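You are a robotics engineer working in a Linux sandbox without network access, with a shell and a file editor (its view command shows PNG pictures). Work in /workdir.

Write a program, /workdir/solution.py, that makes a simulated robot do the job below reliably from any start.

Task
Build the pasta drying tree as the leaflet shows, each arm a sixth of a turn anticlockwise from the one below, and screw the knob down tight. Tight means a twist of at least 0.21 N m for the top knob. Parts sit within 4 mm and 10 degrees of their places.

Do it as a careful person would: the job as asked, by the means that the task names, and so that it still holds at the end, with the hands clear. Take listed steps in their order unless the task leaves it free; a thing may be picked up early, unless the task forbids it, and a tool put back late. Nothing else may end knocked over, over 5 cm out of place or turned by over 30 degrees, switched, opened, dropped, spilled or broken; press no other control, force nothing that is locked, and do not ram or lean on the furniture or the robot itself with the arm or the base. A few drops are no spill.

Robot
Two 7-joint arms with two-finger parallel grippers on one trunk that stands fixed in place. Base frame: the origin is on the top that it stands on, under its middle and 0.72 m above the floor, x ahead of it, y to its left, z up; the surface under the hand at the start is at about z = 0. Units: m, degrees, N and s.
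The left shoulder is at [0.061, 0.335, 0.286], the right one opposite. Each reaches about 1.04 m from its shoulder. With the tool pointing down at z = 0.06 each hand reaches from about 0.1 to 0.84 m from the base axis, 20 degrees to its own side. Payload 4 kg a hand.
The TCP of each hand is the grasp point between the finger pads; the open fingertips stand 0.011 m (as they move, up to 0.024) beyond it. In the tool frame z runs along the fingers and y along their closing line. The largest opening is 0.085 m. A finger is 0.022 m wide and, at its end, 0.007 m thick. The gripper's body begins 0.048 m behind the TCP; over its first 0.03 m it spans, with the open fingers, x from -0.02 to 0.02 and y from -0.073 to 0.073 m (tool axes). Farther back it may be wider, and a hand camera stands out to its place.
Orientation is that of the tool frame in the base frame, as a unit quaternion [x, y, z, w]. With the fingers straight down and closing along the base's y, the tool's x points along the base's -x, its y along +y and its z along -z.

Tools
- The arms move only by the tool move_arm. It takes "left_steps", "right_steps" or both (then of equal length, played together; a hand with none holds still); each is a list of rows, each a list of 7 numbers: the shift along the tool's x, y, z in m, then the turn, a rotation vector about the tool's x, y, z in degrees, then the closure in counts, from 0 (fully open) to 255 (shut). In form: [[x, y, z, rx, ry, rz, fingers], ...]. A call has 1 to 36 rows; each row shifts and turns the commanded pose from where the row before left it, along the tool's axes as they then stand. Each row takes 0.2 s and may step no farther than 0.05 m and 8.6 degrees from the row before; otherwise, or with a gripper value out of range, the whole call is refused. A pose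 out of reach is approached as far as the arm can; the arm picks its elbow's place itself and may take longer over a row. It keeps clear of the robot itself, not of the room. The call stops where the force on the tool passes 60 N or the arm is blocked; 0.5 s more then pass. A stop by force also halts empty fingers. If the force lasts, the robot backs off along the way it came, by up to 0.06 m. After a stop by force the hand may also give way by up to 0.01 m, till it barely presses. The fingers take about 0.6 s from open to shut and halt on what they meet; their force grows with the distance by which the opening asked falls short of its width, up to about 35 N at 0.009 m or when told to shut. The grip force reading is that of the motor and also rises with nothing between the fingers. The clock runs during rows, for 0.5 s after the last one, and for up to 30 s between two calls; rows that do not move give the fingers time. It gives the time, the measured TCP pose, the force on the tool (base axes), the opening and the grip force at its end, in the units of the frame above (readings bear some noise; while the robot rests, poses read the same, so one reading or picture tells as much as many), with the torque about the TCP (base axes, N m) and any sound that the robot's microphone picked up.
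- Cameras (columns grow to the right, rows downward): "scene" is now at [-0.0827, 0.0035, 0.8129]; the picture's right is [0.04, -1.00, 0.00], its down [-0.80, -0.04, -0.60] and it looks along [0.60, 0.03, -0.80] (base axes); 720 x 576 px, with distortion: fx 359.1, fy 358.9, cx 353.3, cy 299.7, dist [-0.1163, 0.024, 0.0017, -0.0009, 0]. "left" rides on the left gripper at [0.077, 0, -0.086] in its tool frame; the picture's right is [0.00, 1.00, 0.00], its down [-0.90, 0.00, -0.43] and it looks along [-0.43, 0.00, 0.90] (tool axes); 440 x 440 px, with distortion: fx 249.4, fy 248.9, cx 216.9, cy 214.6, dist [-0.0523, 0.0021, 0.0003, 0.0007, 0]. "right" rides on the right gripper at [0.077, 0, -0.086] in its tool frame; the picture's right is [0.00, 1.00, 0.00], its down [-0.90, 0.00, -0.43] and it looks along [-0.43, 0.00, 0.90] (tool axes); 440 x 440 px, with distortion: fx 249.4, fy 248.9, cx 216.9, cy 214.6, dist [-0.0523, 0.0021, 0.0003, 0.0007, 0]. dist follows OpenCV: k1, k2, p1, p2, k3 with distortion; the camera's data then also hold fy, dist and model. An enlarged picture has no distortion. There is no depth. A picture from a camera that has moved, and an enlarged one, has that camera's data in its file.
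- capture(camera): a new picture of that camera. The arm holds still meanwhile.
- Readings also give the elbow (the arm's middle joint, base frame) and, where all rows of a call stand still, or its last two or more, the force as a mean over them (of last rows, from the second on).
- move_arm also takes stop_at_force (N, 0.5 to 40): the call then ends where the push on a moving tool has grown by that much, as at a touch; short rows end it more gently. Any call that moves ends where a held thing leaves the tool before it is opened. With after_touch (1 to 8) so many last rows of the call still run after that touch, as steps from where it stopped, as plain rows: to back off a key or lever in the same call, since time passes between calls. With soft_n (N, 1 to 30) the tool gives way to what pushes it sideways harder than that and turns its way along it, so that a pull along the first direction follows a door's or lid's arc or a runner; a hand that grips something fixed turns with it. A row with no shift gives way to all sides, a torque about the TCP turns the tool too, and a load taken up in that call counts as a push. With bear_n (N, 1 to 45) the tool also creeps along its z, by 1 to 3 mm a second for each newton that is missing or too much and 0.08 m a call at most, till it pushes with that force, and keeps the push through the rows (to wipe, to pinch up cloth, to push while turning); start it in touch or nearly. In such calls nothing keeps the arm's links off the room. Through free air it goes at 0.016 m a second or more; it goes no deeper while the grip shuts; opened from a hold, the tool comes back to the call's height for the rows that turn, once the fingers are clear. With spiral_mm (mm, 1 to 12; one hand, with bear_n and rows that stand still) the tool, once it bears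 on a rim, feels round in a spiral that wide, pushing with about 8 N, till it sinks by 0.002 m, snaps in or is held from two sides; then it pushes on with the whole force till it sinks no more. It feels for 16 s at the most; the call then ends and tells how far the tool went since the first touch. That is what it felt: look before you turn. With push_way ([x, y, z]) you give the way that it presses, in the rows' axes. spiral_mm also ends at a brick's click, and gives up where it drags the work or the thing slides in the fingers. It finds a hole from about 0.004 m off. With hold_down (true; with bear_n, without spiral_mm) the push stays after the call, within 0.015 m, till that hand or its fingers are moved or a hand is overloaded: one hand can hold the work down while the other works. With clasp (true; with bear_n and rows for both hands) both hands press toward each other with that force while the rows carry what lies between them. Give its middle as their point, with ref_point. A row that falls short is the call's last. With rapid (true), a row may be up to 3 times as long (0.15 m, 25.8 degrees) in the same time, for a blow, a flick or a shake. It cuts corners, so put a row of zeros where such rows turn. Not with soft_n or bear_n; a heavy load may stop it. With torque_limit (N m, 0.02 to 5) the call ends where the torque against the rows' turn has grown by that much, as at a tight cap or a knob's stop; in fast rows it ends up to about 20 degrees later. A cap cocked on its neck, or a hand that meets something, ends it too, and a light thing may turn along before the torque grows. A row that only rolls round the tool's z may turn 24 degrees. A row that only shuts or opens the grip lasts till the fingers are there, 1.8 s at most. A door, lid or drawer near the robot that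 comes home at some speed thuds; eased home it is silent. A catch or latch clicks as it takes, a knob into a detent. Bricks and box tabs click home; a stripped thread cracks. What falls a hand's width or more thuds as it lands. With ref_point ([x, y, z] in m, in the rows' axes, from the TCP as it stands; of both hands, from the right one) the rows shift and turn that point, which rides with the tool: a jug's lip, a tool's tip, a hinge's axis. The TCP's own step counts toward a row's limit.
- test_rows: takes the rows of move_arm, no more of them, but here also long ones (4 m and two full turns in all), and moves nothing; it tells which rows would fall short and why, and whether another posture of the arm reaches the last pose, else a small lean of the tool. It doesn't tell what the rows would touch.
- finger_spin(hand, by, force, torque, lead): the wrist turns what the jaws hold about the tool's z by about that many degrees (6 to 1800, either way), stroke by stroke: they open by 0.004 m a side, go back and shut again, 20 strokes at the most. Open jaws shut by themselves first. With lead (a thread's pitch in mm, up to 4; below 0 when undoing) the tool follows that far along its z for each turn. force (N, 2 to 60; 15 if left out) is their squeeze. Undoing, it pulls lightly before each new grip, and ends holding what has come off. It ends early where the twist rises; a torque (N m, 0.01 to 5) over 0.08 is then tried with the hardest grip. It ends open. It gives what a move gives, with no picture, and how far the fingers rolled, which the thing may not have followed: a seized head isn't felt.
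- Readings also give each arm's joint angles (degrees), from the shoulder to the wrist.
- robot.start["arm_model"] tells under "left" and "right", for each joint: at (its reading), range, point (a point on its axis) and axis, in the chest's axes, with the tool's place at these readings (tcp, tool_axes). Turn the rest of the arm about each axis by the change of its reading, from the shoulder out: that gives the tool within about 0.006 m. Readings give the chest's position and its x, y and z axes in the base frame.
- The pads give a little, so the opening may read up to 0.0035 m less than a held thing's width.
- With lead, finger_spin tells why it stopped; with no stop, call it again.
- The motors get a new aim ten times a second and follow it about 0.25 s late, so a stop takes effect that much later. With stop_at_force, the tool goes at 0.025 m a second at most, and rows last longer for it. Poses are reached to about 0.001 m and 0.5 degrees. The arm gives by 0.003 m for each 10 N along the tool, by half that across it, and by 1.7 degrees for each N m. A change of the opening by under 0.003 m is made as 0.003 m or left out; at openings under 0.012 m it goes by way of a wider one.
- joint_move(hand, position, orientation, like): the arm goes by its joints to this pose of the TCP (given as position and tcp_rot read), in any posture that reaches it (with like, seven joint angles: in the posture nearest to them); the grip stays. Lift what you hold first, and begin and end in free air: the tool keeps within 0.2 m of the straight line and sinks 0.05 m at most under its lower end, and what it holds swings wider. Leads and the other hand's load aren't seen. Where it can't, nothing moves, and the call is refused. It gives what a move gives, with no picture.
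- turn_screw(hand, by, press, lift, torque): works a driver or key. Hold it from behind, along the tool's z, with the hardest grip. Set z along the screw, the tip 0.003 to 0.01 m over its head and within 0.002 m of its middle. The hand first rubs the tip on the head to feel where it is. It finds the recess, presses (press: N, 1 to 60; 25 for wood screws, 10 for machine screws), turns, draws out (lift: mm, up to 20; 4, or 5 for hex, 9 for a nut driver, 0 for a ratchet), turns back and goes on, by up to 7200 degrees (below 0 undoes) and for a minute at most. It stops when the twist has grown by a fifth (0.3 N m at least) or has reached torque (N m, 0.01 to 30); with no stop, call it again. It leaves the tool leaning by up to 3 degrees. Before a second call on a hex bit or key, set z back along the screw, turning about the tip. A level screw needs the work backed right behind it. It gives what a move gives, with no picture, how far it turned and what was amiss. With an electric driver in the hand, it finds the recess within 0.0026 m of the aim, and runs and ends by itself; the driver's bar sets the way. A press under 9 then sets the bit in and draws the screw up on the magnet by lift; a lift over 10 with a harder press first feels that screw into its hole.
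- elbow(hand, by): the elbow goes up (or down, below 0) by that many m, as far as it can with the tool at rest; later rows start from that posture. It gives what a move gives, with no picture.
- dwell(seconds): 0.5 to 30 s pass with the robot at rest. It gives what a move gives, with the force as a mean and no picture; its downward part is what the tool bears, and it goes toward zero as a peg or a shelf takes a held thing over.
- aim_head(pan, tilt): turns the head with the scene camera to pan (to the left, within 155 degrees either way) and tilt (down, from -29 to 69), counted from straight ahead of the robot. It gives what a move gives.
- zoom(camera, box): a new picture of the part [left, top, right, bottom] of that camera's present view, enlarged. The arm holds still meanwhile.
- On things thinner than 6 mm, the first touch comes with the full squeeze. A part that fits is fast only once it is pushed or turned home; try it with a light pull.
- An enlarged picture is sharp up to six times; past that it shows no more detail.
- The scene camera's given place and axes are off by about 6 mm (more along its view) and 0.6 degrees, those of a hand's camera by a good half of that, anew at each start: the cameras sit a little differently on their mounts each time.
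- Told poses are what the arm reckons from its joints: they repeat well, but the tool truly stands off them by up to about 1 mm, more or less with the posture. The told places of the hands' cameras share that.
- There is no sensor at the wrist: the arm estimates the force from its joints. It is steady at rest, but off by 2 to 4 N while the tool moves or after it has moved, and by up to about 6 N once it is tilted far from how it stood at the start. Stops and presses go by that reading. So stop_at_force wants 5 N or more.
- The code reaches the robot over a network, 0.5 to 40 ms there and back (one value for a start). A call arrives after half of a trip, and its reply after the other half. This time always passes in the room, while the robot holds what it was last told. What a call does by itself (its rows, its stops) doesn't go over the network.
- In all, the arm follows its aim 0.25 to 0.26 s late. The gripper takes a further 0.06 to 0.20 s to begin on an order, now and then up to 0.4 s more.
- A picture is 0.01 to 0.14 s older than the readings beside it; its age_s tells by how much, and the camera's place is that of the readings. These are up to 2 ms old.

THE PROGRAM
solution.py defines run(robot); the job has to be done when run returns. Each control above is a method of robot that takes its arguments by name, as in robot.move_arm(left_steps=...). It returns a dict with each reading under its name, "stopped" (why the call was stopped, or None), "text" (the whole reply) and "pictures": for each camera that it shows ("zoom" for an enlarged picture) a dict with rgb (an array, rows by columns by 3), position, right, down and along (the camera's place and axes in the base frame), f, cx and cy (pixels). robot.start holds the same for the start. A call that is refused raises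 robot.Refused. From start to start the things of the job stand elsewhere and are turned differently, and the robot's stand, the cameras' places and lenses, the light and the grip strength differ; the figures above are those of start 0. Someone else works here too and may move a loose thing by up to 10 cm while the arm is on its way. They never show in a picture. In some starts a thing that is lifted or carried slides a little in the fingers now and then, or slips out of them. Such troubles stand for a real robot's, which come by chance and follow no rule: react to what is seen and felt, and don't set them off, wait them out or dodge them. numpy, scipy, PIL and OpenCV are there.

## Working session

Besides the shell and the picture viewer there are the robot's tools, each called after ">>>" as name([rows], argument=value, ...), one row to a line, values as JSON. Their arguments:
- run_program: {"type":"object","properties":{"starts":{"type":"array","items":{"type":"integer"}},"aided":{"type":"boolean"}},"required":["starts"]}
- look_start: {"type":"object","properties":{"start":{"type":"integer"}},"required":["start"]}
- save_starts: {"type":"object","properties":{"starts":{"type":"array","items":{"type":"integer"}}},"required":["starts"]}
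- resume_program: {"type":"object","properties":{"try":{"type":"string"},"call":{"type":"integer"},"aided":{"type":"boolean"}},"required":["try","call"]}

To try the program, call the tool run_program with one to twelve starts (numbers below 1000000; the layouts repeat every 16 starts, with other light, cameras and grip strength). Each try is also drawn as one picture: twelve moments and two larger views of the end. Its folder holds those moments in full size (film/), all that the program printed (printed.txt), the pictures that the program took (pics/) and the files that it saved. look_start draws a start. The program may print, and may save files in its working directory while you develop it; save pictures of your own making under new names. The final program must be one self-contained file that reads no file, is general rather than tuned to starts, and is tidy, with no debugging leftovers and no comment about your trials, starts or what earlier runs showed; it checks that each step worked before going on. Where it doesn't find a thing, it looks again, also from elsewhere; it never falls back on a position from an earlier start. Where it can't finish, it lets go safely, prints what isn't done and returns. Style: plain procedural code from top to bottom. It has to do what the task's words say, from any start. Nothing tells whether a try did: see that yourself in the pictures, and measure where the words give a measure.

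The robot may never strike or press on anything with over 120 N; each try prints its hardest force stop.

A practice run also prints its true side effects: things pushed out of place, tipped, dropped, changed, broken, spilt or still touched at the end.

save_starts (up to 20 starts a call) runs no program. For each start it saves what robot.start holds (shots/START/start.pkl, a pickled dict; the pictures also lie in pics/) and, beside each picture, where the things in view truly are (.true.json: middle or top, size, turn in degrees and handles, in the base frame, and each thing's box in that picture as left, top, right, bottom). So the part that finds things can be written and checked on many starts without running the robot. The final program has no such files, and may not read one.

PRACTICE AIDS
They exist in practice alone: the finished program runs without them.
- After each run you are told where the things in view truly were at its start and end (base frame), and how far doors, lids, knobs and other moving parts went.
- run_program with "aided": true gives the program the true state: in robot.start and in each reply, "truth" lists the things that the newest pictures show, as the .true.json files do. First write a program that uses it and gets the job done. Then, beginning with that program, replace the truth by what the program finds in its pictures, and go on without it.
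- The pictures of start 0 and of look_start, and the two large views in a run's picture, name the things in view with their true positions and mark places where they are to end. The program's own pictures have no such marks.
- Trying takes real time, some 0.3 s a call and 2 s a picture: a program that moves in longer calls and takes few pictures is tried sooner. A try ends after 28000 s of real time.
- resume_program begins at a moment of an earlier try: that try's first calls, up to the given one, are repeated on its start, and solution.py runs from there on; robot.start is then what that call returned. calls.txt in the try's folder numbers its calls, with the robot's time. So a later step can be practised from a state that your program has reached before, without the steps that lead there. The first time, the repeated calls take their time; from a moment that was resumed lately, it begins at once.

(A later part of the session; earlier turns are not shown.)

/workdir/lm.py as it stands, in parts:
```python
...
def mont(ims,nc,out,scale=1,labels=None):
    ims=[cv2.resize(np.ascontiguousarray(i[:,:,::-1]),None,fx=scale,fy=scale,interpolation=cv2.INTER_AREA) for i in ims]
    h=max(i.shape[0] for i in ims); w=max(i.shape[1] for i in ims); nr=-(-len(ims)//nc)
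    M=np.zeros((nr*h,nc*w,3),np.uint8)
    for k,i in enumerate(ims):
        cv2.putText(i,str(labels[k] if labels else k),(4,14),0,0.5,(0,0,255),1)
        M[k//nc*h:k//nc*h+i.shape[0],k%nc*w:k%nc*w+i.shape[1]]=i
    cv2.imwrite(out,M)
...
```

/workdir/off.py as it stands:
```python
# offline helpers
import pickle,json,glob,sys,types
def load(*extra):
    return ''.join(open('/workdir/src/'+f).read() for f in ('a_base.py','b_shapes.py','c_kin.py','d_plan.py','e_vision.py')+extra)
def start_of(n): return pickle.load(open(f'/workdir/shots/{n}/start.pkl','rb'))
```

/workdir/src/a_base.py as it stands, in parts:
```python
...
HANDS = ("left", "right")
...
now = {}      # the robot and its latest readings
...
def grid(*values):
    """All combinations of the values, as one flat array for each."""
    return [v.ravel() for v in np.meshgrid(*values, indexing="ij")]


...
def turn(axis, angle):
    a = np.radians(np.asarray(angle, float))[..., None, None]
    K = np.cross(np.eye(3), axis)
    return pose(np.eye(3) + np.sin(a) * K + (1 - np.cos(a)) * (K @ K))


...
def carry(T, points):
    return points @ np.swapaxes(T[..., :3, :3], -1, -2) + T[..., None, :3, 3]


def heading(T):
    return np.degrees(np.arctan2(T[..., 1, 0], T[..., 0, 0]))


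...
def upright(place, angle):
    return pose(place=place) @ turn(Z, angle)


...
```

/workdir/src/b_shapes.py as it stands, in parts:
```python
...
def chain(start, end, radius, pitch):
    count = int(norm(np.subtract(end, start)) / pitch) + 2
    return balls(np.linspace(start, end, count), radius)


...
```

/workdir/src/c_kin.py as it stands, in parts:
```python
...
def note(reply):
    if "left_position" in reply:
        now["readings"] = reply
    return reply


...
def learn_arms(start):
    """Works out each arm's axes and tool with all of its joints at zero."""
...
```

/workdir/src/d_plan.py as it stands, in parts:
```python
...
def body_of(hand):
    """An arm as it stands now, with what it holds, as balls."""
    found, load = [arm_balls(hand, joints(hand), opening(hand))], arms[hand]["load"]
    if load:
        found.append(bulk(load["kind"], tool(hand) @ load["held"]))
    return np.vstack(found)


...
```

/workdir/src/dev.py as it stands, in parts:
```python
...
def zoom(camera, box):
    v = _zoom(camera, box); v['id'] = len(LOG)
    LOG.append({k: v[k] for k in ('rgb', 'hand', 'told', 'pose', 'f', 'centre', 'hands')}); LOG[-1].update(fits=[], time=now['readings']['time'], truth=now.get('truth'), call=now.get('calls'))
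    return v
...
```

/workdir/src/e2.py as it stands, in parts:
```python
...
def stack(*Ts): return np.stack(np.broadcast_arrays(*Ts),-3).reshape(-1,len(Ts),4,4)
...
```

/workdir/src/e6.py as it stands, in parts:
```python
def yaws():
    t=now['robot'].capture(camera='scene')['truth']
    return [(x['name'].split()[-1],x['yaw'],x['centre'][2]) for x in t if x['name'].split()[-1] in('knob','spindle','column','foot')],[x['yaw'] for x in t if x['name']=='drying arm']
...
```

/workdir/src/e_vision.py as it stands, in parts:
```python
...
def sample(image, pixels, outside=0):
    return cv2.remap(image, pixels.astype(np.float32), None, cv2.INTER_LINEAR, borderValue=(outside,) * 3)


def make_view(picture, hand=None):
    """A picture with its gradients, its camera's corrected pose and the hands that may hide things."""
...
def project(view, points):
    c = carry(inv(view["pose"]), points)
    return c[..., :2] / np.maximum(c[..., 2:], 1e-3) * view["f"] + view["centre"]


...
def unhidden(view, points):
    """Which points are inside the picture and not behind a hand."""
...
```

View /workdir/tmp/a.png

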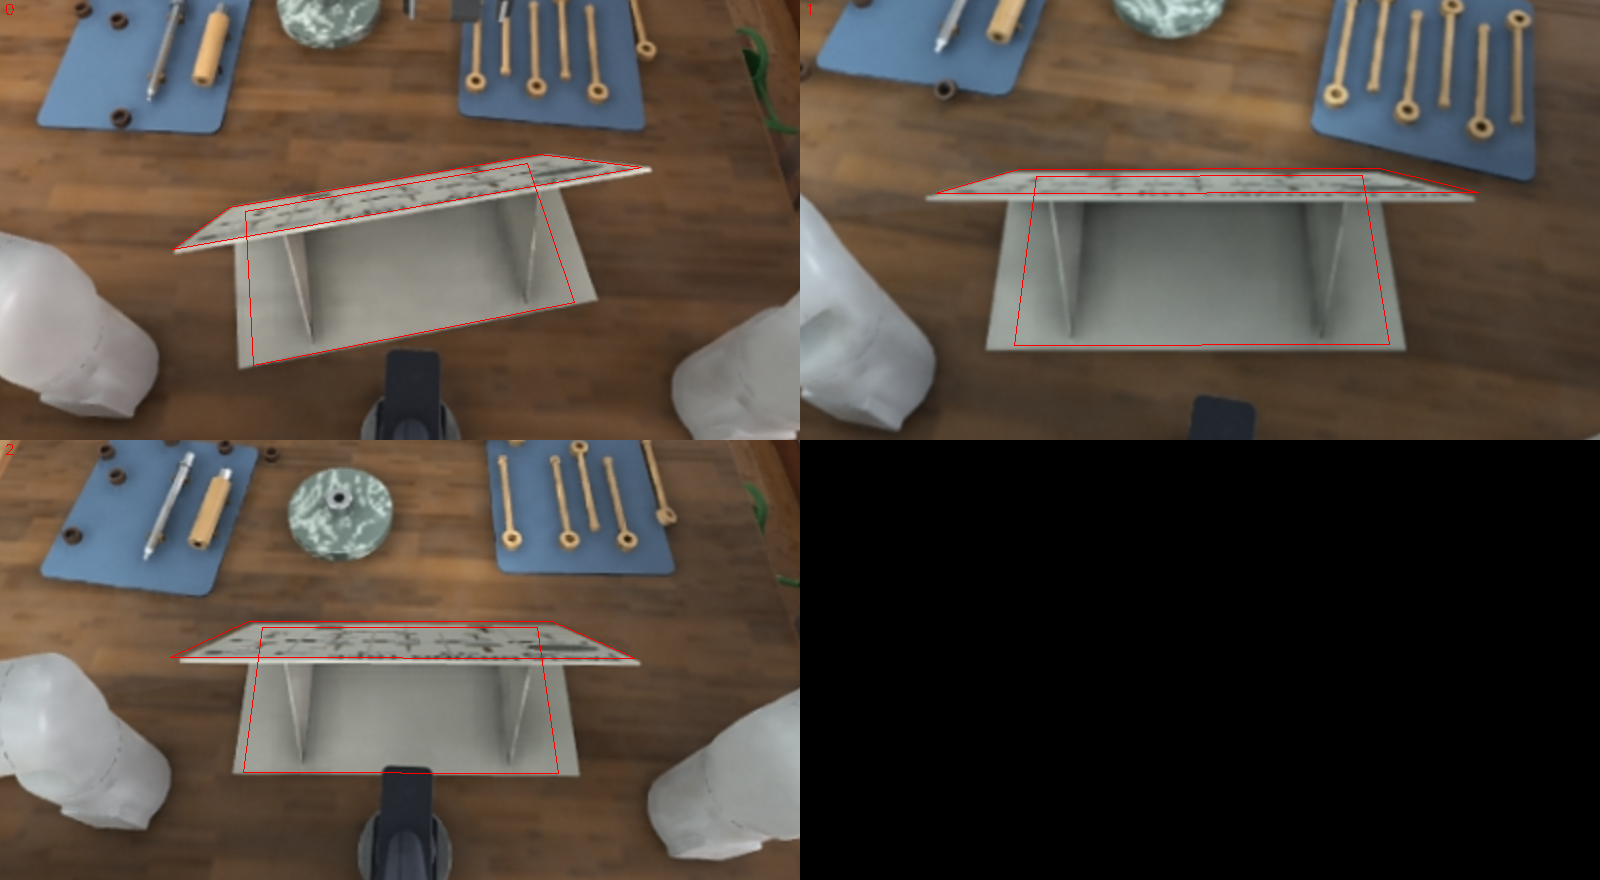

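```bash
cd /workdir && cat > src/f_find.py <<'E'
# ---------------------------------------------------------------- finding things by their colour

def whole_view(camera):
    height, width = now["robot"].start["pictures"][camera]["rgb"].shape[:2]
    return zoom(camera, [0, 0, width, height])


def colour_map(view, colour):
    """From -1 to 1, how blue or grey each pixel is, or how much paler or darker than what is round it."""
    red, _, blue = np.moveaxis(np.log(view["smooth"] + 4), 2, 0)
    if colour == "blue":
        return np.clip((blue - red - 0.22) / 0.1, -1, 1)
    if colour == "grey":
        return np.clip((0.24 - abs(blue - red - 0.04)) / 0.1, -1, 1)
    green = np.ascontiguousarray(view["rgb"][..., 1])
    around = cv2.medianBlur(green, 2 * int(0.04 * view["f"] / view["pose"][2, 3]) + 1)
    return np.clip(np.log((green + 4.0) / (around + 4.0)) / (0.25 if colour == "pale" else -0.25), -1, 1)


def colour_at(views, colour, points, screens):
    """The mean colour value at a grid of points, of the views in which no hand or ball hides them."""
    total, count = 0, 0
    for view in views:
        clear = np.ones(view["rgb"].shape[:2], np.float32)
        depths = carry(inv(view["pose"]), screens[:, :3])[:, 2]
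        for pixel, depth, radius in zip(project(view, screens[:, :3]), depths, screens[:, 3]):
            if depth > 0.16:
                cv2.circle(clear, pixel.astype(int).tolist(), int(1.15 * radius * view["f"] / depth) + 1, 0, -1)
        pixels = project(view, points)
        seen = sample(clear, pixels)
        seen[seen > 0] *= unhidden(view, points[seen > 0])
        total, count = total + seen * sample(colour_map(view, colour).astype(np.float32), pixels), count + seen
    return total / np.maximum(count, 1)


def stencil(half_length, half_width, corner, margin, height, count=50):
    """Points and their weights on a line inside a rounded rectangle and on one outside it."""
    x, y = grid(*[np.arange(-h - 2 * margin, h + 2 * margin, margin / 4) for h in (half_length, half_width)])
    beyond = np.column_stack([abs(x) - half_length + corner, abs(y) - half_width + corner])
    distance = norm(np.maximum(beyond, 0), axis=1) + np.minimum(beyond.max(1), 0) - corner
    lines = []
    for sign in (1, -1):
        line = np.flatnonzero(abs(distance + sign * margin) < margin / 7)
        line = np.random.default_rng(0).permutation(line)[:count]
        lines.append(np.column_stack([x[line], y[line], height + 0 * line, 0 * line + sign / len(line)]))
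    return np.vstack(lines)


def scan(views, colour, marks, yaws, middle, half, pitch, screens):
    """Tries a stencil at all yaws and all places within half of middle; gives the best ones with their votes."""
    span, size = int(norm(marks[:, :2], axis=1).max() / pitch) + 1, 2 * int(half / pitch) + 1
    steps = (np.arange(size + 2 * span) - span - size // 2) * pitch
    x, y = np.meshgrid(middle[0] + steps, middle[1] + steps, indexing="ij")
    maps = {z: colour_at(views, colour, np.stack([x, y, z + 0 * x], -1), screens) for z in set(marks[:, 2])}
    votes = np.zeros((len(yaws), size, size), np.float32)
    for k, yaw in enumerate(yaws):
        cells = np.round(carry(turn(Z, yaw), marks[:, :3])[:, :2] / pitch).astype(int) + span
        for (i, j), (z, weight) in zip(cells, marks[:, 2:].tolist()):
            votes[k] += weight * maps[z][i:i + size, j:j + size]
    best = votes.max(0)
    peaks = np.argwhere((best == cv2.dilate(best, np.ones((9, 9), np.uint8))) & (best > 0.3))
    peaks = sorted(peaks.tolist(), key=lambda p: -best[p[0], p[1]])
    return [(best[i, j], upright((x[i + span, 0], y[0, j + span], 0), yaws[votes[:, i, j].argmax()])) for i, j in peaks]


def leaflet_marks():
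    """The leaflet's stencil: its base plate, and the board that slopes back from the plate's front."""
    plate = stencil(0.0965, 0.21, 0, 0.016, 0)
    y, z = grid([-0.228, -0.195, -0.1, 0, 0.1, 0.195, 0.228], [0.08, 0.16, 0.245])
    weights = np.where(abs(y) > 0.21, -1 / 12, 1 / 30)
    return np.vstack([plate, np.column_stack([0.0965 - 0.575 * z, y, z, weights])]) * [1, 1, 1, 2 / 3]
E
cat > tmp/f1.py <<'E'
import sys,time; sys.path.insert(0,'/workdir')
from off import *; from lm import mont
exec(load('f_find.py')); np.set_printoptions(precision=3,suppress=True,linewidth=200)
def und(p):
    K=np.array([[p['f'],0,p['cx']],[0,p['fy'],p['cy']],[0,0,1]]); q=dict(p); f=p['f']*.92
    q['rgb']=cv2.undistort(p['rgb'],K,p['dist'],None,np.array([[f,0,p['cx']],[0,f,p['cy']],[0,0,1]]),); q['f']=f
    m=cv2.undistort(np.ones_like(p['rgb']),K,p['dist'],None,np.array([[f,0,p['cx']],[0,f,p['cy']],[0,0,1]]),); q['rgb'][m==0]=np.tile([125,85,55],(m==0).sum()//3); return q
def truth(n):
    T={}
    for c in ('scene','left','right'):
        for t in json.load(open(f'shots/{n}/pics/000_{c}.true.json'))['things']: T[(t['name'],tuple(t['centre']))]=t
    return list(T.values())
def fmt(r,k=3): return ' '.join('%.2f(%.2f %.2f %d)'%(v,*T[:2,3],round(heading(T))) for v,T in r[:k])
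if __name__=='__main__':
  for n in map(int,sys.argv[1:]):
    s=start_of(n); note(s); learn_arms(s); t=time.time()
    V=[make_view(und(s['pictures'][c]),c if c!='scene' else None) for c in ('scene','left','right')]
    fixed=np.vstack([chain((0.06,y,0),(0.06,y,0.3),0.06,0.05) for y in (-.335,.335)]+[chain((0,0,0),(-.08,0,.85),0.045,0.03)])
    scr=np.vstack([fixed]+[body_of(h) for h in HANDS]); mid=(.3,0)
    print(n,[(t['name'][-7:],t['centre'][:2],t['yaw']) for t in truth(n) if t['name'][-4:] in('foot','oard','flet')])
    print('   mats',fmt(scan(V,'blue',stencil(.14,.13,.01,.012,.008,80),np.arange(-45,45,3),mid,.8,.008,scr),4))
    print('   foot',fmt(scan(V,'grey',stencil(.08,.08,.08,.016,.02),[0],mid,.8,.008,scr)))
    print('   leaf',fmt(scan(V,'grey',leaflet_marks(),np.arange(0,360,4),mid,.8,.01,scr)),round(time.time()-t,1))
E
python3 tmp/f1.py $(seq 0 15)
```

```text
0 [('ee foot', [0.594, 0.147], 100.0), ('leaflet', [0.207, 0.01], 103.0)]
   mats 1.93(0.54 -0.19 -3) 1.71(0.49 0.40 0) 1.03(0.54 -0.13 -6) 1.02(0.54 -0.08 0)
   foot 1.96(0.60 0.14 0) 0.88(0.26 -0.13 0) 0.86(0.25 -0.17 0)
   leaf 1.32(0.21 0.00 12) 0.83(0.13 -0.13 -84) 0.72(0.08 0.10 -76) 1.2
1 [('ee foot', [0.45, 0.075], 90.0), ('m board', [0.488, -0.226], 87.0)]
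   mats 1.64(0.48 0.39 0) 1.58(0.48 -0.22 -3) 0.91(0.48 0.46 3) 0.90(0.49 -0.15 -6)
   foot 1.99(0.45 0.07 0) 1.07(0.23 0.18 0) 0.75(0.23 -0.14 0)
   leaf 1.31(0.21 0.01 0) 0.79(0.10 0.11 -72) 0.79(0.20 0.12 8) 1.1
2 [('ee foot', [0.52, 0.158], 89.0), ('m board', [0.547, -0.192], 90.0)]
   mats 1.84(0.52 0.44 0) 1.50(0.55 -0.20 0) 1.12(0.55 -0.12 0) 1.02(0.52 0.50 0)
   foot 1.96(0.52 0.15 0) 0.89(0.18 -0.14 0) 0.86(0.17 0.18 0)
   leaf 1.24(0.19 0.05 -4) 0.80(0.19 0.15 0) 0.80(0.71 -0.72 88) 1.1
3 [('ee foot', [0.594, 0.073], 3.0), ('e board', [0.528, 0.439], 80.0)]
   mats 1.70(0.52 0.44 -12) 1.37(0.52 -0.21 3) 1.03(0.51 -0.10 3) 0.96(0.53 0.50 -12)
   foot 1.98(0.58 0.07 0) 0.71(1.05 -0.18 0) 0.70(0.07 0.35 0)
   leaf 1.00(0.21 0.04 4) 0.78(0.72 -0.71 88) 0.76(0.82 -0.71 88) 1.0
4 [('ee foot', [0.475, 0.113], 103.0), ('m board', [0.478, -0.26], 86.0)]
   mats 1.62(0.47 0.39 3) 1.40(0.48 -0.26 -3) 1.01(0.48 -0.14 0) 0.97(0.47 0.46 0)
   foot 1.98(0.48 0.11 0) 1.15(1.09 -0.29 0) 0.71(1.02 -0.22 0)
   leaf 0.94(0.20 -0.01 0) 0.80(1.10 0.62 92) 0.75(0.76 -0.74 88) 0.8
5 [('ee foot', [0.541, 0.078], 165.0), ('e board', [0.48, 0.405], 87.0)]
   mats 1.40(0.47 0.40 -6) 1.07(0.46 -0.24 0) 0.98(0.48 0.46 -6) 0.92(0.47 -0.17 -6)
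   foot 1.99(0.53 0.07 0) 0.75(0.13 -0.76 0) 0.72(0.53 -0.30 0)
   leaf 0.97(0.19 0.02 -4) 0.83(0.93 -0.80 60) 0.80(0.84 -0.74 56) 1.0
6 [('ee foot', [0.465, 0.028], 80.0), ('m board', [0.466, -0.359], 90.0)]
   mats 1.83(0.46 -0.35 0) 1.71(0.50 0.28 -3) 1.09(0.50 0.34 -6) 0.98(0.46 -0.24 3)
   foot 1.99(0.46 0.02 0) 0.97(0.18 -0.18 0) 0.72(0.21 0.16 0)
   leaf 1.34(0.18 -0.01 -4) 0.72(1.06 0.50 92) 0.70(1.07 0.45 60) 1.1
7 [('ee foot', [0.544, 0.091], 173.0), ('e board', [0.49, 0.399], 93.0)]
   mats 1.33(0.50 0.41 3) 1.07(0.50 -0.23 3) 0.82(0.50 -0.16 0) 0.79(0.49 -0.12 3)
   foot 1.79(0.56 0.10 0) 0.76(0.24 0.18 0) 0.70(0.22 -0.09 0)
   leaf 1.23(0.21 0.06 -4) 0.78(0.66 -0.74 88) 0.76(0.75 -0.73 92) 0.9
8 [('ee foot', [0.534, 0.076], 20.0), ('m board', [0.468, -0.227], 89.0)]
   mats 1.96(0.48 0.41 0) 1.70(0.47 -0.22 0) 0.99(0.48 0.47 0) 0.99(0.47 -0.15 0)
   foot 1.97(0.53 0.07 0) 1.03(1.10 -0.27 0) 0.88(0.21 0.18 0)
   leaf 1.35(0.20 0.00 4) 0.81(0.86 -0.73 56) 0.76(1.00 -0.75 -92) 0.9
9 [('ee foot', [0.534, -0.041], 29.0), ('e board', [0.468, 0.278], 95.0)]
   mats 1.76(0.47 -0.34 0) 1.74(0.47 0.27 6) 1.13(0.48 -0.27 -6) 1.02(0.48 -0.22 0)
   foot 1.98(0.52 -0.04 0) 0.99(0.20 -0.18 0) 0.76(0.13 -0.18 0)
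   leaf 1.20(0.19 -0.03 -4) 0.72(0.42 -0.10 -64) 0.71(0.75 -0.78 64) 1.1
10 [('ee foot', [0.577, 0.098], 80.0), ('e board', [0.525, 0.44], 90.0)]
   mats 1.86(0.52 0.44 0) 1.49(0.56 -0.18 0) 1.17(0.56 -0.10 0) 1.05(0.56 -0.06 3)
   foot 2.00(0.57 0.10 0) 0.75(0.59 0.35 0) 0.75(0.88 -0.68 0)
   leaf 1.08(0.19 0.03 0) 0.69(0.56 0.23 -168) 0.68(0.19 0.14 4) 0.9
11 [('ee foot', [0.491, -0.023], 93.0), ('m board', [0.468, -0.343], 93.0)]
   mats 1.37(0.47 0.29 0) 1.13(0.46 -0.34 3) 0.85(0.46 0.35 3) 0.81(0.46 -0.26 0)
   foot 1.79(0.49 -0.02 0) 0.89(0.21 -0.21 0) 0.70(1.03 -0.35 0)
   leaf 1.14(0.19 0.00 0) 0.73(0.78 -0.80 88) 0.63(0.39 0.05 -128) 1.1
12 [('ee foot', [0.576, 0.109], -1.0), ('e board', [0.545, 0.443], 88.0)]
   mats 1.90(0.54 0.45 -3) 1.55(0.54 -0.19 0) 1.10(0.55 -0.11 0) 1.09(0.54 0.50 0)
   foot 1.87(0.57 0.11 0) 0.91(-0.12 0.18 0) 0.84(0.18 0.18 0)
   leaf 1.22(0.18 0.04 8) 1.08(-0.15 0.29 180) 0.85(0.07 0.13 -72) 1.1
13 [('ee foot', [0.274, 0.267], -109.0), ('e board', [0.234, 0.574], 95.0), ('m board', [0.247, -0.055], 92.0)]
   mats 1.18(0.24 0.57 6) 1.16(0.24 -0.06 3) 0.92(0.32 -0.05 0) 0.85(0.23 0.62 6)
   foot 1.97(0.27 0.26 0) 1.26(-0.23 -0.09 0) 1.00(-0.10 0.14 0)
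   leaf 1.60(-0.11 0.27 4) 1.26(-0.11 0.35 0) 0.84(-0.11 0.08 180) 1.0
14 [('ee foot', [0.59, 0.147], 160.0), ('leaflet', [0.229, 0.051], 100.0)]
   mats 1.83(0.52 0.44 0) 1.52(0.52 -0.20 -6) 1.11(0.53 -0.13 -6) 1.04(0.52 0.50 0)
   foot 1.93(0.59 0.14 0) 0.88(0.28 -0.10 0) 0.86(0.18 0.19 0)
   leaf 1.39(0.23 0.07 12) 0.85(0.24 -0.03 -172) 0.75(0.82 -0.69 64) 0.9
15 [('ee foot', [0.456, 0.115], 86.0), ('leaflet', [0.183, 0.005], 92.0)]
   mats 1.73(0.46 0.40 -6) 1.68(0.50 -0.25 0) 1.01(0.50 -0.18 0) 0.88(0.50 -0.14 3)
   foot 1.99(0.45 0.11 0) 0.89(0.20 -0.17 0) 0.83(0.20 0.16 0)
   leaf 1.25(0.19 0.01 0) 0.80(0.76 -0.76 88) 0.75(1.10 -0.66 56) 1.0
```

```bash
cd /workdir && python3 - <<'E'
s=open('src/f_find.py').read()
s=s.replace("np.clip((blue - red - 0.22) / 0.1, -1, 1)","np.clip((blue - red - 0.18) / 0.12, -1, 1)")
s=s.replace("np.clip((0.24 - abs(blue - red - 0.04)) / 0.1, -1, 1)","np.clip((0.32 - abs(blue - red + 0.02)) / 0.1, -1, 1)")
s=s.replace("seen[seen > 0] *= unhidden(view, points[seen > 0])","seen[seen > 0] *= unhidden(view, points[seen > 0]) * (3 if view[\"hand\"] else 1)")
open('src/f_find.py','w').write(s)
s=open('tmp/f1.py').read()
s=s.replace(".01,.012,.008,80",".01,.016,.008,80")
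open('tmp/f1.py','w').write(s)
E
python3 tmp/f1.py $(seq 0 15) | grep -v "^[0-9]" | paste - - - | cut -c1-250
```

```text
   mats 1.84(0.48 0.39 0) 1.83(0.54 -0.18 -3) 0.96(0.54 -0.27 0) 0.90(0.60 -0.19 -3)	   foot 1.90(0.59 0.14 0) 0.97(0.25 -0.17 0) 0.77(0.91 -0.71 0)	   leaf 1.25(0.22 0.00 12) 0.88(0.23 -0.09 -164) 0.88(0.13 -0.12 -84) 1.3
   mats 1.75(0.48 0.39 -3) 1.73(0.48 -0.22 0) 0.92(0.56 -0.22 -6) 0.76(0.48 -0.34 0)	   foot 1.97(0.45 0.07 0) 0.94(0.23 0.18 0) 0.85(0.24 -0.14 0)	   leaf 1.31(0.21 0.02 0) 0.83(0.28 0.12 80) 0.77(0.20 0.12 8) 1.0
   mats 1.94(0.52 0.42 0) 1.72(0.54 -0.18 0) 0.98(0.55 -0.27 0) 0.95(0.55 -0.12 0)	   foot 1.92(0.52 0.15 0) 0.91(0.61 -0.26 0) 0.87(0.18 -0.14 0)	   leaf 1.21(0.19 0.05 -4) 0.86(-0.13 0.48 180) 0.80(0.71 -0.72 88) 1.0
   mats 1.90(0.52 0.44 -9) 1.71(0.51 -0.21 0) 1.07(0.53 0.50 -15) 0.87(0.52 -0.29 3)	   foot 1.96(0.59 0.07 0) 0.93(0.21 0.18 0) 0.81(0.25 -0.10 0)	   leaf 1.16(0.21 0.04 4) 0.77(0.71 -0.70 88) 0.76(0.77 -0.70 92) 0.9
   mats 1.73(0.46 0.39 0) 1.70(0.48 -0.25 0) 0.96(0.46 0.46 0) 0.93(0.48 -0.18 -3)	   foot 1.94(0.48 0.11 0) 0.98(1.09 -0.29 0) 0.89(0.23 -0.14 0)	   leaf 1.31(0.20 0.00 0) 0.77(0.76 -0.74 88) 0.76(0.34 0.09 -96) 0.9
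   mats 1.74(0.47 0.39 -6) 1.38(0.46 -0.23 0) 1.02(0.47 0.45 0) 0.86(0.47 -0.17 -3)	   foot 1.98(0.53 0.07 0) 0.80(-0.04 -0.59 0) 0.80(0.53 -0.30 0)	   leaf 1.17(0.20 0.01 -4) 0.80(0.93 -0.80 56) 0.80(0.09 -0.12 -88) 1.1
   mats 1.93(0.46 -0.35 0) 1.76(0.49 0.28 -3) 1.05(0.49 0.34 -3) 0.79(0.45 -0.24 0)	   foot 1.96(0.46 0.02 0) 0.97(0.18 -0.21 0) 0.75(1.04 0.72 0)	   leaf 1.32(0.18 -0.01 -4) 0.78(0.41 -0.31 -92) 0.77(0.34 0.07 -104) 1.0
   mats 1.60(0.48 0.40 3) 1.34(0.48 -0.22 0) 0.82(0.48 -0.16 -3) 0.81(0.48 -0.12 0)	   foot 1.73(0.54 0.09 0) 1.06(0.22 -0.10 0) 0.85(0.20 0.19 0)	   leaf 1.43(0.21 0.04 -8) 0.77(0.66 -0.74 88) 0.76(0.75 -0.73 92) 0.9
   mats 1.99(0.48 0.41 0) 1.83(0.47 -0.22 -3) 0.95(0.48 0.47 -3) 0.90(0.48 -0.16 0)	   foot 1.92(0.53 0.07 0) 0.91(1.10 -0.27 0) 0.88(0.28 0.08 0)	   leaf 1.12(0.21 0.00 4) 0.80(0.85 -0.72 60) 0.77(1.00 -0.75 -92) 0.9
   mats 1.85(0.46 0.27 3) 1.84(0.47 -0.33 -3) 1.01(0.46 0.34 6) 0.95(0.48 -0.26 -6)	   foot 1.88(0.53 -0.04 0) 0.86(0.20 -0.18 0) 0.73(1.04 0.76 0)	   leaf 0.99(0.19 -0.04 176) 0.75(0.43 0.01 -112) 0.74(0.75 -0.78 64) 1.0
   mats 1.92(0.51 0.43 0) 1.61(0.56 -0.17 3) 0.98(0.57 -0.26 0) 0.94(0.57 -0.10 3)	   foot 1.99(0.57 0.10 0) 0.76(0.59 0.35 0) 0.73(0.19 0.18 0)	   leaf 1.12(0.20 0.05 0) 0.72(0.11 0.13 -68) 0.71(0.56 0.23 -168) 0.9
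   mats 1.69(0.46 0.28 0) 1.51(0.47 -0.33 6) 0.94(0.46 0.34 0) 0.93(0.47 -0.26 3)	   foot 1.87(0.48 -0.02 0) 0.87(0.21 -0.21 0) 0.73(1.04 0.74 0)	   leaf 0.89(0.20 0.03 4) 0.74(0.78 -0.80 88) 0.72(0.15 -0.12 -88) 0.9
   mats 1.96(0.53 0.44 0) 1.69(0.54 -0.18 0) 1.01(0.53 0.50 0) 0.94(0.55 -0.11 0)	   foot 1.66(0.57 0.11 0) 0.85(-0.12 0.16 0) 0.77(0.61 -0.27 0)	   leaf 1.07(-0.15 0.29 180) 0.97(0.19 0.04 8) 0.75(0.56 0.24 -168) 1.0
   mats 1.18(0.24 -0.05 3) 1.13(0.24 0.57 6) 0.92(0.32 -0.05 0) 0.62(0.24 -0.13 0)	   foot 1.97(0.27 0.26 0) 1.26(-0.20 -0.08 0) 0.98(0.68 -0.45 0)	   leaf 1.63(-0.11 0.28 4) 0.89(-0.44 0.35 180) 0.85(-0.11 0.08 180) 1.0
   mats 1.85(0.52 0.44 3) 1.63(0.52 -0.19 0) 1.03(0.52 0.50 3) 0.93(0.53 -0.13 -12)	   foot 1.85(0.59 0.14 0) 0.88(0.64 -0.40 0) 0.86(0.17 0.19 0)	   leaf 1.19(0.23 0.07 12) 0.84(0.25 -0.04 -176) 0.72(0.84 -0.69 64) 0.9
   mats 1.80(0.45 0.40 -6) 1.74(0.50 -0.24 3) 0.93(0.46 0.47 -3) 0.77(0.51 -0.37 0)	   foot 1.97(0.45 0.11 0) 0.91(0.21 -0.16 0) 0.78(1.03 0.73 0)	   leaf 1.11(0.19 0.02 4) 0.83(0.35 0.14 -100) 0.79(0.76 -0.76 88) 0.9
```

```bash
cd /workdir && cat > tmp/f2.py <<'E'
exec(open('/workdir/tmp/f1.py').read().split("if __name__")[0])
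ims=[]
for n in range(16):
    s=start_of(n); note(s); learn_arms(s); o=[]
    for c in ('scene','left','right'):
        v=make_view(und(s['pictures'][c]),c if c!='scene' else None); r,g,b=np.moveaxis(np.log(v['smooth']+4),2,0); w=r-b
        o.append(np.percentile(w[w>.3],[25,50]))
        if c=='scene' and n in (3,9,11,12): ims.append(np.repeat((colour_map(v,'grey')*127+128).astype(np.uint8)[...,None],3,2))
    print(n,*o)
mont(ims,2,'tmp/a.png',1)
E
python3 tmp/f2.py
```

```text
0 [0.592 0.658] [0.518 0.653] [0.57  0.635]
1 [0.532 0.626] [0.499 0.618] [0.484 0.61 ]
2 [0.585 0.65 ] [0.476 0.576] [0.511 0.564]
3 [0.616 0.697] [0.485 0.604] [0.488 0.567]
4 [0.624 0.708] [0.504 0.61 ] [0.477 0.566]
5 [0.598 0.702] [0.538 0.687] [0.564 0.689]
6 [0.494 0.585] [0.439 0.515] [0.462 0.545]
7 [0.648 0.733] [0.493 0.613] [0.478 0.602]
8 [0.537 0.596] [0.49  0.552] [0.416 0.476]
9 [0.475 0.546] [0.402 0.496] [0.463 0.53 ]
10 [0.651 0.741] [0.471 0.648] [0.438 0.524]
11 [0.537 0.603] [0.428 0.556] [0.479 0.549]
12 [0.452 0.521] [0.393 0.496] [0.44  0.518]
13 [0.598 0.692] [0.574 0.711] [0.635 0.723]
14 [0.501 0.573] [0.45  0.553] [0.464 0.555]
15 [0.519 0.585] [0.488 0.577] [0.435 0.514]
```

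View /workdir/tmp/a.png

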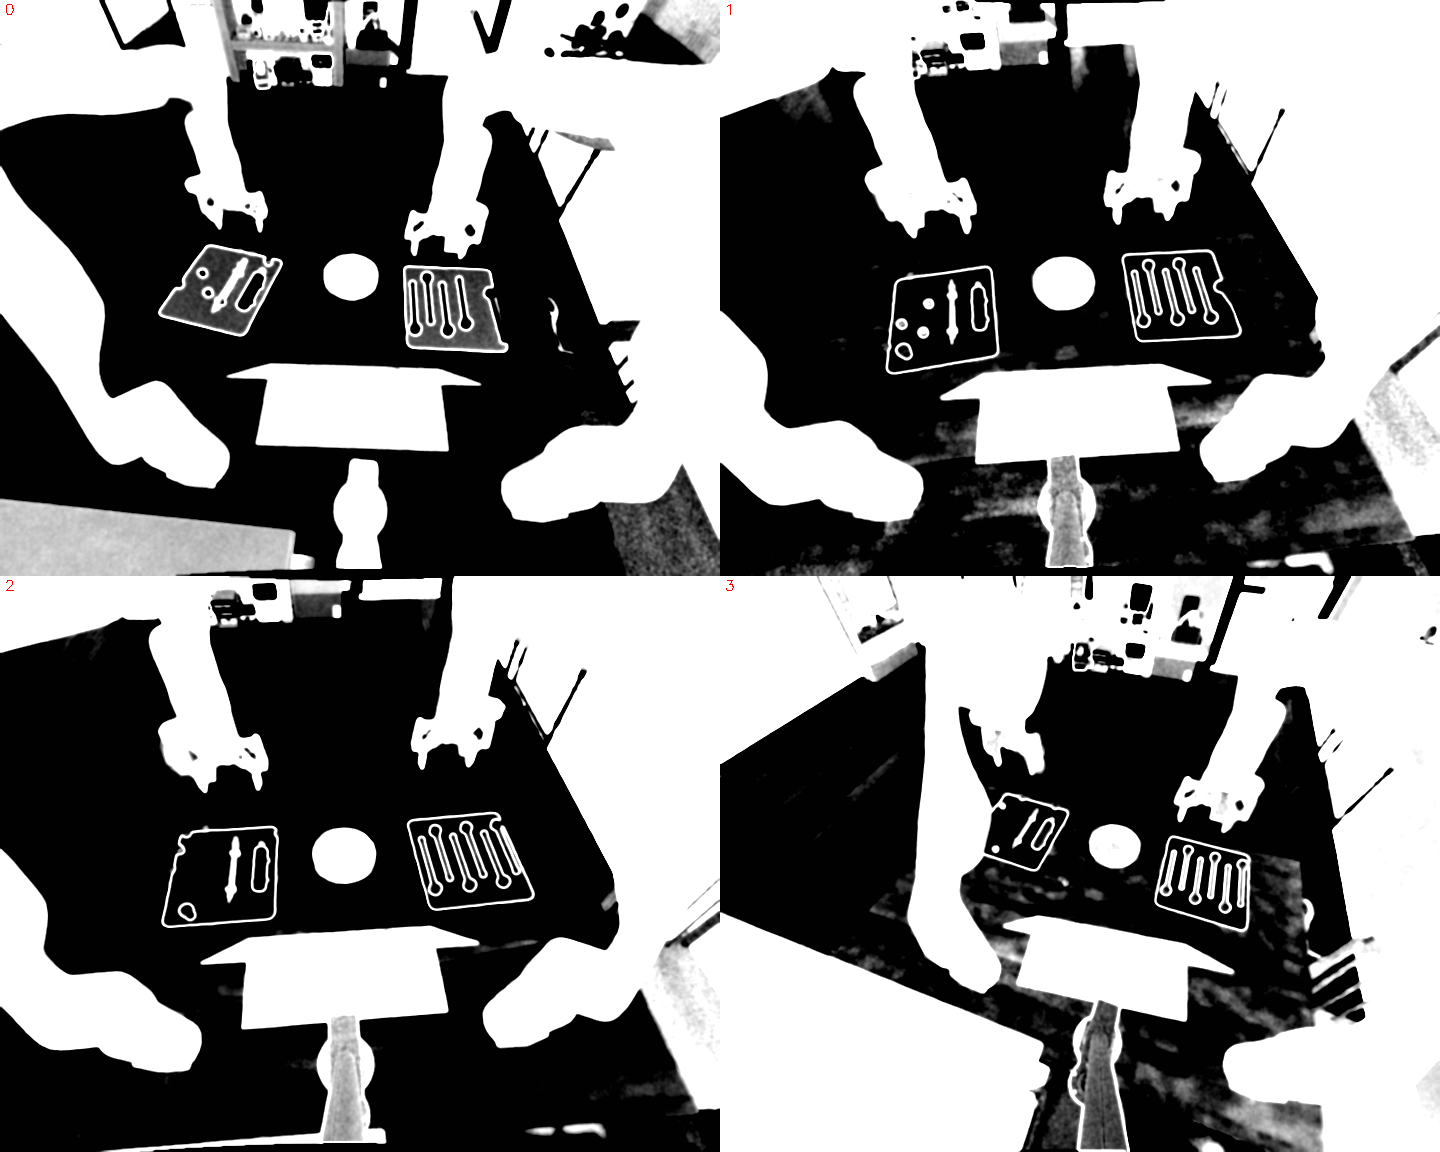

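```bash
cd /workdir && python3 - <<'E'
s=open('src/f_find.py').read()
a=s.index('    red, _, blue'); b=s.index('    green = np.asc')
s=s[:a]+'''    red, _, blue = np.moveaxis(np.log(view["smooth"] + 4), 2, 0)
    warmth = red - blue
    warmth -= np.median(np.append(warmth[warmth > 0.3], 0.6)) - 0.6    # the room's wood shows the light's cast
    if colour == "blue":
        return np.clip((-0.22 - warmth) / 0.1, -1, 1)
    if colour == "grey":
        return np.clip((0.26 - abs(warmth)) / 0.08, -1, 1)
'''+s[b:]
open('src/f_find.py','w').write(s)
s=open('tmp/f1.py').read()
s=s.replace("scan(V,'grey',leaflet","scan(V[:1],'grey',leaflet")
open('tmp/f1.py','w').write(s)
E
python3 tmp/f1.py $(seq 0 15) | grep -v "^[0-9]" | paste - - - | cut -c1-250
```

```text
   mats 1.85(0.48 0.39 0) 1.83(0.54 -0.18 -3) 0.97(0.54 -0.27 0) 0.90(0.60 -0.19 -3)	   foot 1.91(0.59 0.14 0) 0.98(0.25 -0.17 0) 0.77(0.91 -0.71 0)	   leaf 1.27(0.22 0.00 12) 0.83(0.13 -0.12 -84) 0.79(0.64 0.02 8) 0.8
   mats 1.74(0.48 0.39 -3) 1.68(0.48 -0.22 0) 0.91(0.56 -0.22 -6) 0.89(0.48 0.46 -3)	   foot 1.98(0.45 0.07 0) 1.02(0.23 0.18 0) 0.85(0.24 -0.14 0)	   leaf 1.33(0.21 0.02 0) 0.85(0.20 0.13 8) 0.79(0.44 0.21 -172) 0.8
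   mats 1.94(0.52 0.42 0) 1.63(0.54 -0.18 0) 1.00(0.55 -0.27 0) 0.97(0.55 -0.12 0)	   foot 1.94(0.52 0.15 0) 0.87(0.18 -0.14 0) 0.86(0.17 0.18 0)	   leaf 1.36(0.19 0.05 -4) 0.88(0.20 0.15 0) 0.86(-0.13 0.48 180) 0.8
   mats 1.90(0.52 0.44 -9) 1.71(0.51 -0.21 0) 1.08(0.53 0.50 -15) 0.92(0.52 -0.29 3)	   foot 1.97(0.59 0.07 0) 0.95(0.21 0.18 0) 0.89(0.25 -0.10 0)	   leaf 1.37(0.21 0.04 4) 0.92(0.20 0.14 8) 0.79(0.59 -0.06 176) 0.8
   mats 1.74(0.46 0.39 0) 1.71(0.48 -0.25 0) 0.97(0.40 -0.25 0) 0.93(0.48 -0.18 -3)	   foot 1.96(0.48 0.11 0) 1.05(1.09 -0.29 0) 0.95(0.22 0.16 0)	   leaf 1.39(0.20 0.00 0) 0.84(0.10 0.10 -76) 0.83(0.19 0.11 4) 0.7
   mats 1.81(0.47 0.39 -6) 1.52(0.46 -0.23 0) 1.02(0.48 0.46 -3) 0.91(0.47 -0.17 -3)	   foot 1.98(0.53 0.07 0) 0.86(-0.17 0.64 0) 0.84(-0.04 -0.59 0)	   leaf 1.21(0.20 0.01 -4) 0.87(0.21 0.11 0) 0.86(0.84 -0.74 56) 0.8
   mats 1.90(0.46 -0.35 0) 1.68(0.49 0.28 -3) 1.05(0.48 0.34 0) 0.79(0.45 -0.24 3)	   foot 1.99(0.46 0.02 0) 0.97(0.18 -0.21 0) 0.73(0.56 0.20 0)	   leaf 1.29(0.18 -0.01 -4) 0.80(0.71 -0.80 92) 0.78(0.37 0.08 -116) 0.9
   mats 1.61(0.48 0.40 3) 1.33(0.48 -0.22 0) 0.95(0.50 -0.27 6) 0.80(0.48 -0.12 3)	   foot 1.74(0.54 0.09 0) 1.07(0.22 -0.10 0) 0.88(0.24 0.19 0)	   leaf 1.61(0.22 0.06 -4) 1.09(0.23 0.18 0) 0.83(0.55 0.23 -168) 0.8
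   mats 1.99(0.48 0.40 0) 1.84(0.47 -0.22 -3) 0.95(0.48 0.47 -3) 0.88(0.47 -0.16 0)	   foot 1.99(0.53 0.07 0) 1.05(1.10 -0.27 0) 0.92(0.21 0.18 0)	   leaf 1.37(0.20 0.00 4) 0.94(0.55 0.21 180) 0.81(0.09 0.10 -80) 0.7
   mats 1.81(0.46 -0.33 0) 1.78(0.46 0.27 6) 1.02(0.46 0.34 6) 0.94(0.48 -0.26 -3)	   foot 1.99(0.52 -0.04 0) 1.01(0.20 -0.18 0) 0.79(0.13 -0.18 0)	   leaf 1.16(0.19 -0.04 176) 0.77(0.78 -0.80 92) 0.74(0.42 -0.09 -64) 0.9
   mats 1.95(0.51 0.43 0) 1.67(0.56 -0.17 0) 1.00(0.57 -0.26 0) 0.93(0.57 -0.10 3)	   foot 2.00(0.57 0.10 0) 0.86(0.22 0.03 0) 0.73(0.20 0.18 0)	   leaf 1.26(0.20 0.04 0) 0.88(0.19 0.14 8) 0.81(0.59 0.23 180) 0.7
   mats 1.64(0.46 0.28 0) 1.45(0.46 -0.33 6) 0.94(0.46 0.34 0) 0.93(0.47 -0.26 3)	   foot 1.90(0.49 -0.02 0) 0.93(0.21 -0.21 0) 0.76(1.04 0.74 0)	   leaf 1.24(0.20 0.00 0) 0.80(0.84 -0.80 -88) 0.79(0.54 0.10 176) 0.8
   mats 1.94(0.53 0.44 0) 1.58(0.54 -0.18 0) 1.03(0.53 0.50 0) 0.92(0.54 -0.11 0)	   foot 1.91(0.57 0.11 0) 0.92(-0.12 0.18 0) 0.86(0.18 0.18 0)	   leaf 1.20(0.18 0.04 8) 1.08(-0.15 0.29 180) 0.89(0.07 0.13 -72) 0.8
   mats 1.23(0.24 -0.05 -3) 1.15(0.24 0.56 6) 1.01(0.32 -0.05 0) 0.66(0.18 -0.05 -3)	   foot 1.96(0.27 0.26 0) 0.98(0.68 -0.45 0) 0.94(-0.08 0.14 0)	   leaf 1.63(-0.11 0.28 4) 0.89(-0.44 0.35 180) 0.84(-0.11 0.08 180) 0.8
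   mats 1.81(0.52 0.44 0) 1.53(0.52 -0.19 0) 1.04(0.52 0.50 3) 0.90(0.53 -0.13 -12)	   foot 1.94(0.59 0.14 0) 0.95(0.27 -0.13 0) 0.85(0.18 0.19 0)	   leaf 1.33(0.23 0.07 12) 0.78(0.82 -0.69 64) 0.77(0.17 0.29 20) 0.8
   mats 1.75(0.45 0.40 -6) 1.70(0.50 -0.24 0) 0.92(0.46 0.47 -3) 0.76(0.50 -0.37 0)	   foot 1.99(0.45 0.11 0) 0.97(0.20 -0.16 0) 0.92(0.20 0.16 0)	   leaf 1.28(0.18 -0.01 0) 0.80(0.35 0.14 -104) 0.79(0.76 -0.76 88) 0.8
```

```bash
cd /workdir && cat > tmp/f3.py <<'E'
exec(open('/workdir/tmp/f1.py').read().split("if __name__")[0])
ims=[]
for n,z in ((0,-.72),(0,0),(12,-.72),(12,0),(13,-.72),(13,0)):
    s=start_of(n); note(s); learn_arms(s); p=s['pictures']['scene']; v=make_view(p)
    x,y=np.meshgrid(np.arange(1.2,-.6,-.004),np.arange(1.0,-1.4,-.004),indexing='ij'); c=carry(inv(v['pose']),np.stack([x,y,z+0*x],-1)); u=c[...,:2]/c[...,2:]; r2=(u**2).sum(-1,keepdims=True)
    im=sample(p['rgb'],u*(1+p['dist'][0]*r2+p['dist'][1]*r2**2)*p['f']+v['centre'])
    for yy in np.arange(-1.2,1,.2): cv2.line(im,(int((1-yy)/.004),0),(int((1-yy)/.004),449),(255,255,0),1); cv2.putText(im,'%.1f'%yy,(int((1-yy)/.004),445),0,.4,(255,0,0))
    for xx in np.arange(-.4,1.2,.2): cv2.line(im,(0,int((1.2-xx)/.004)),(599,int((1.2-xx)/.004)),(255,255,0),1); cv2.putText(im,'%.1f'%xx,(0,int((1.2-xx)/.004)),0,.4,(255,0,0))
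    ims.append(im)
mont(ims,2,'tmp/a.png',1)
E
python3 tmp/f3.py
```

```text
(no output)
```

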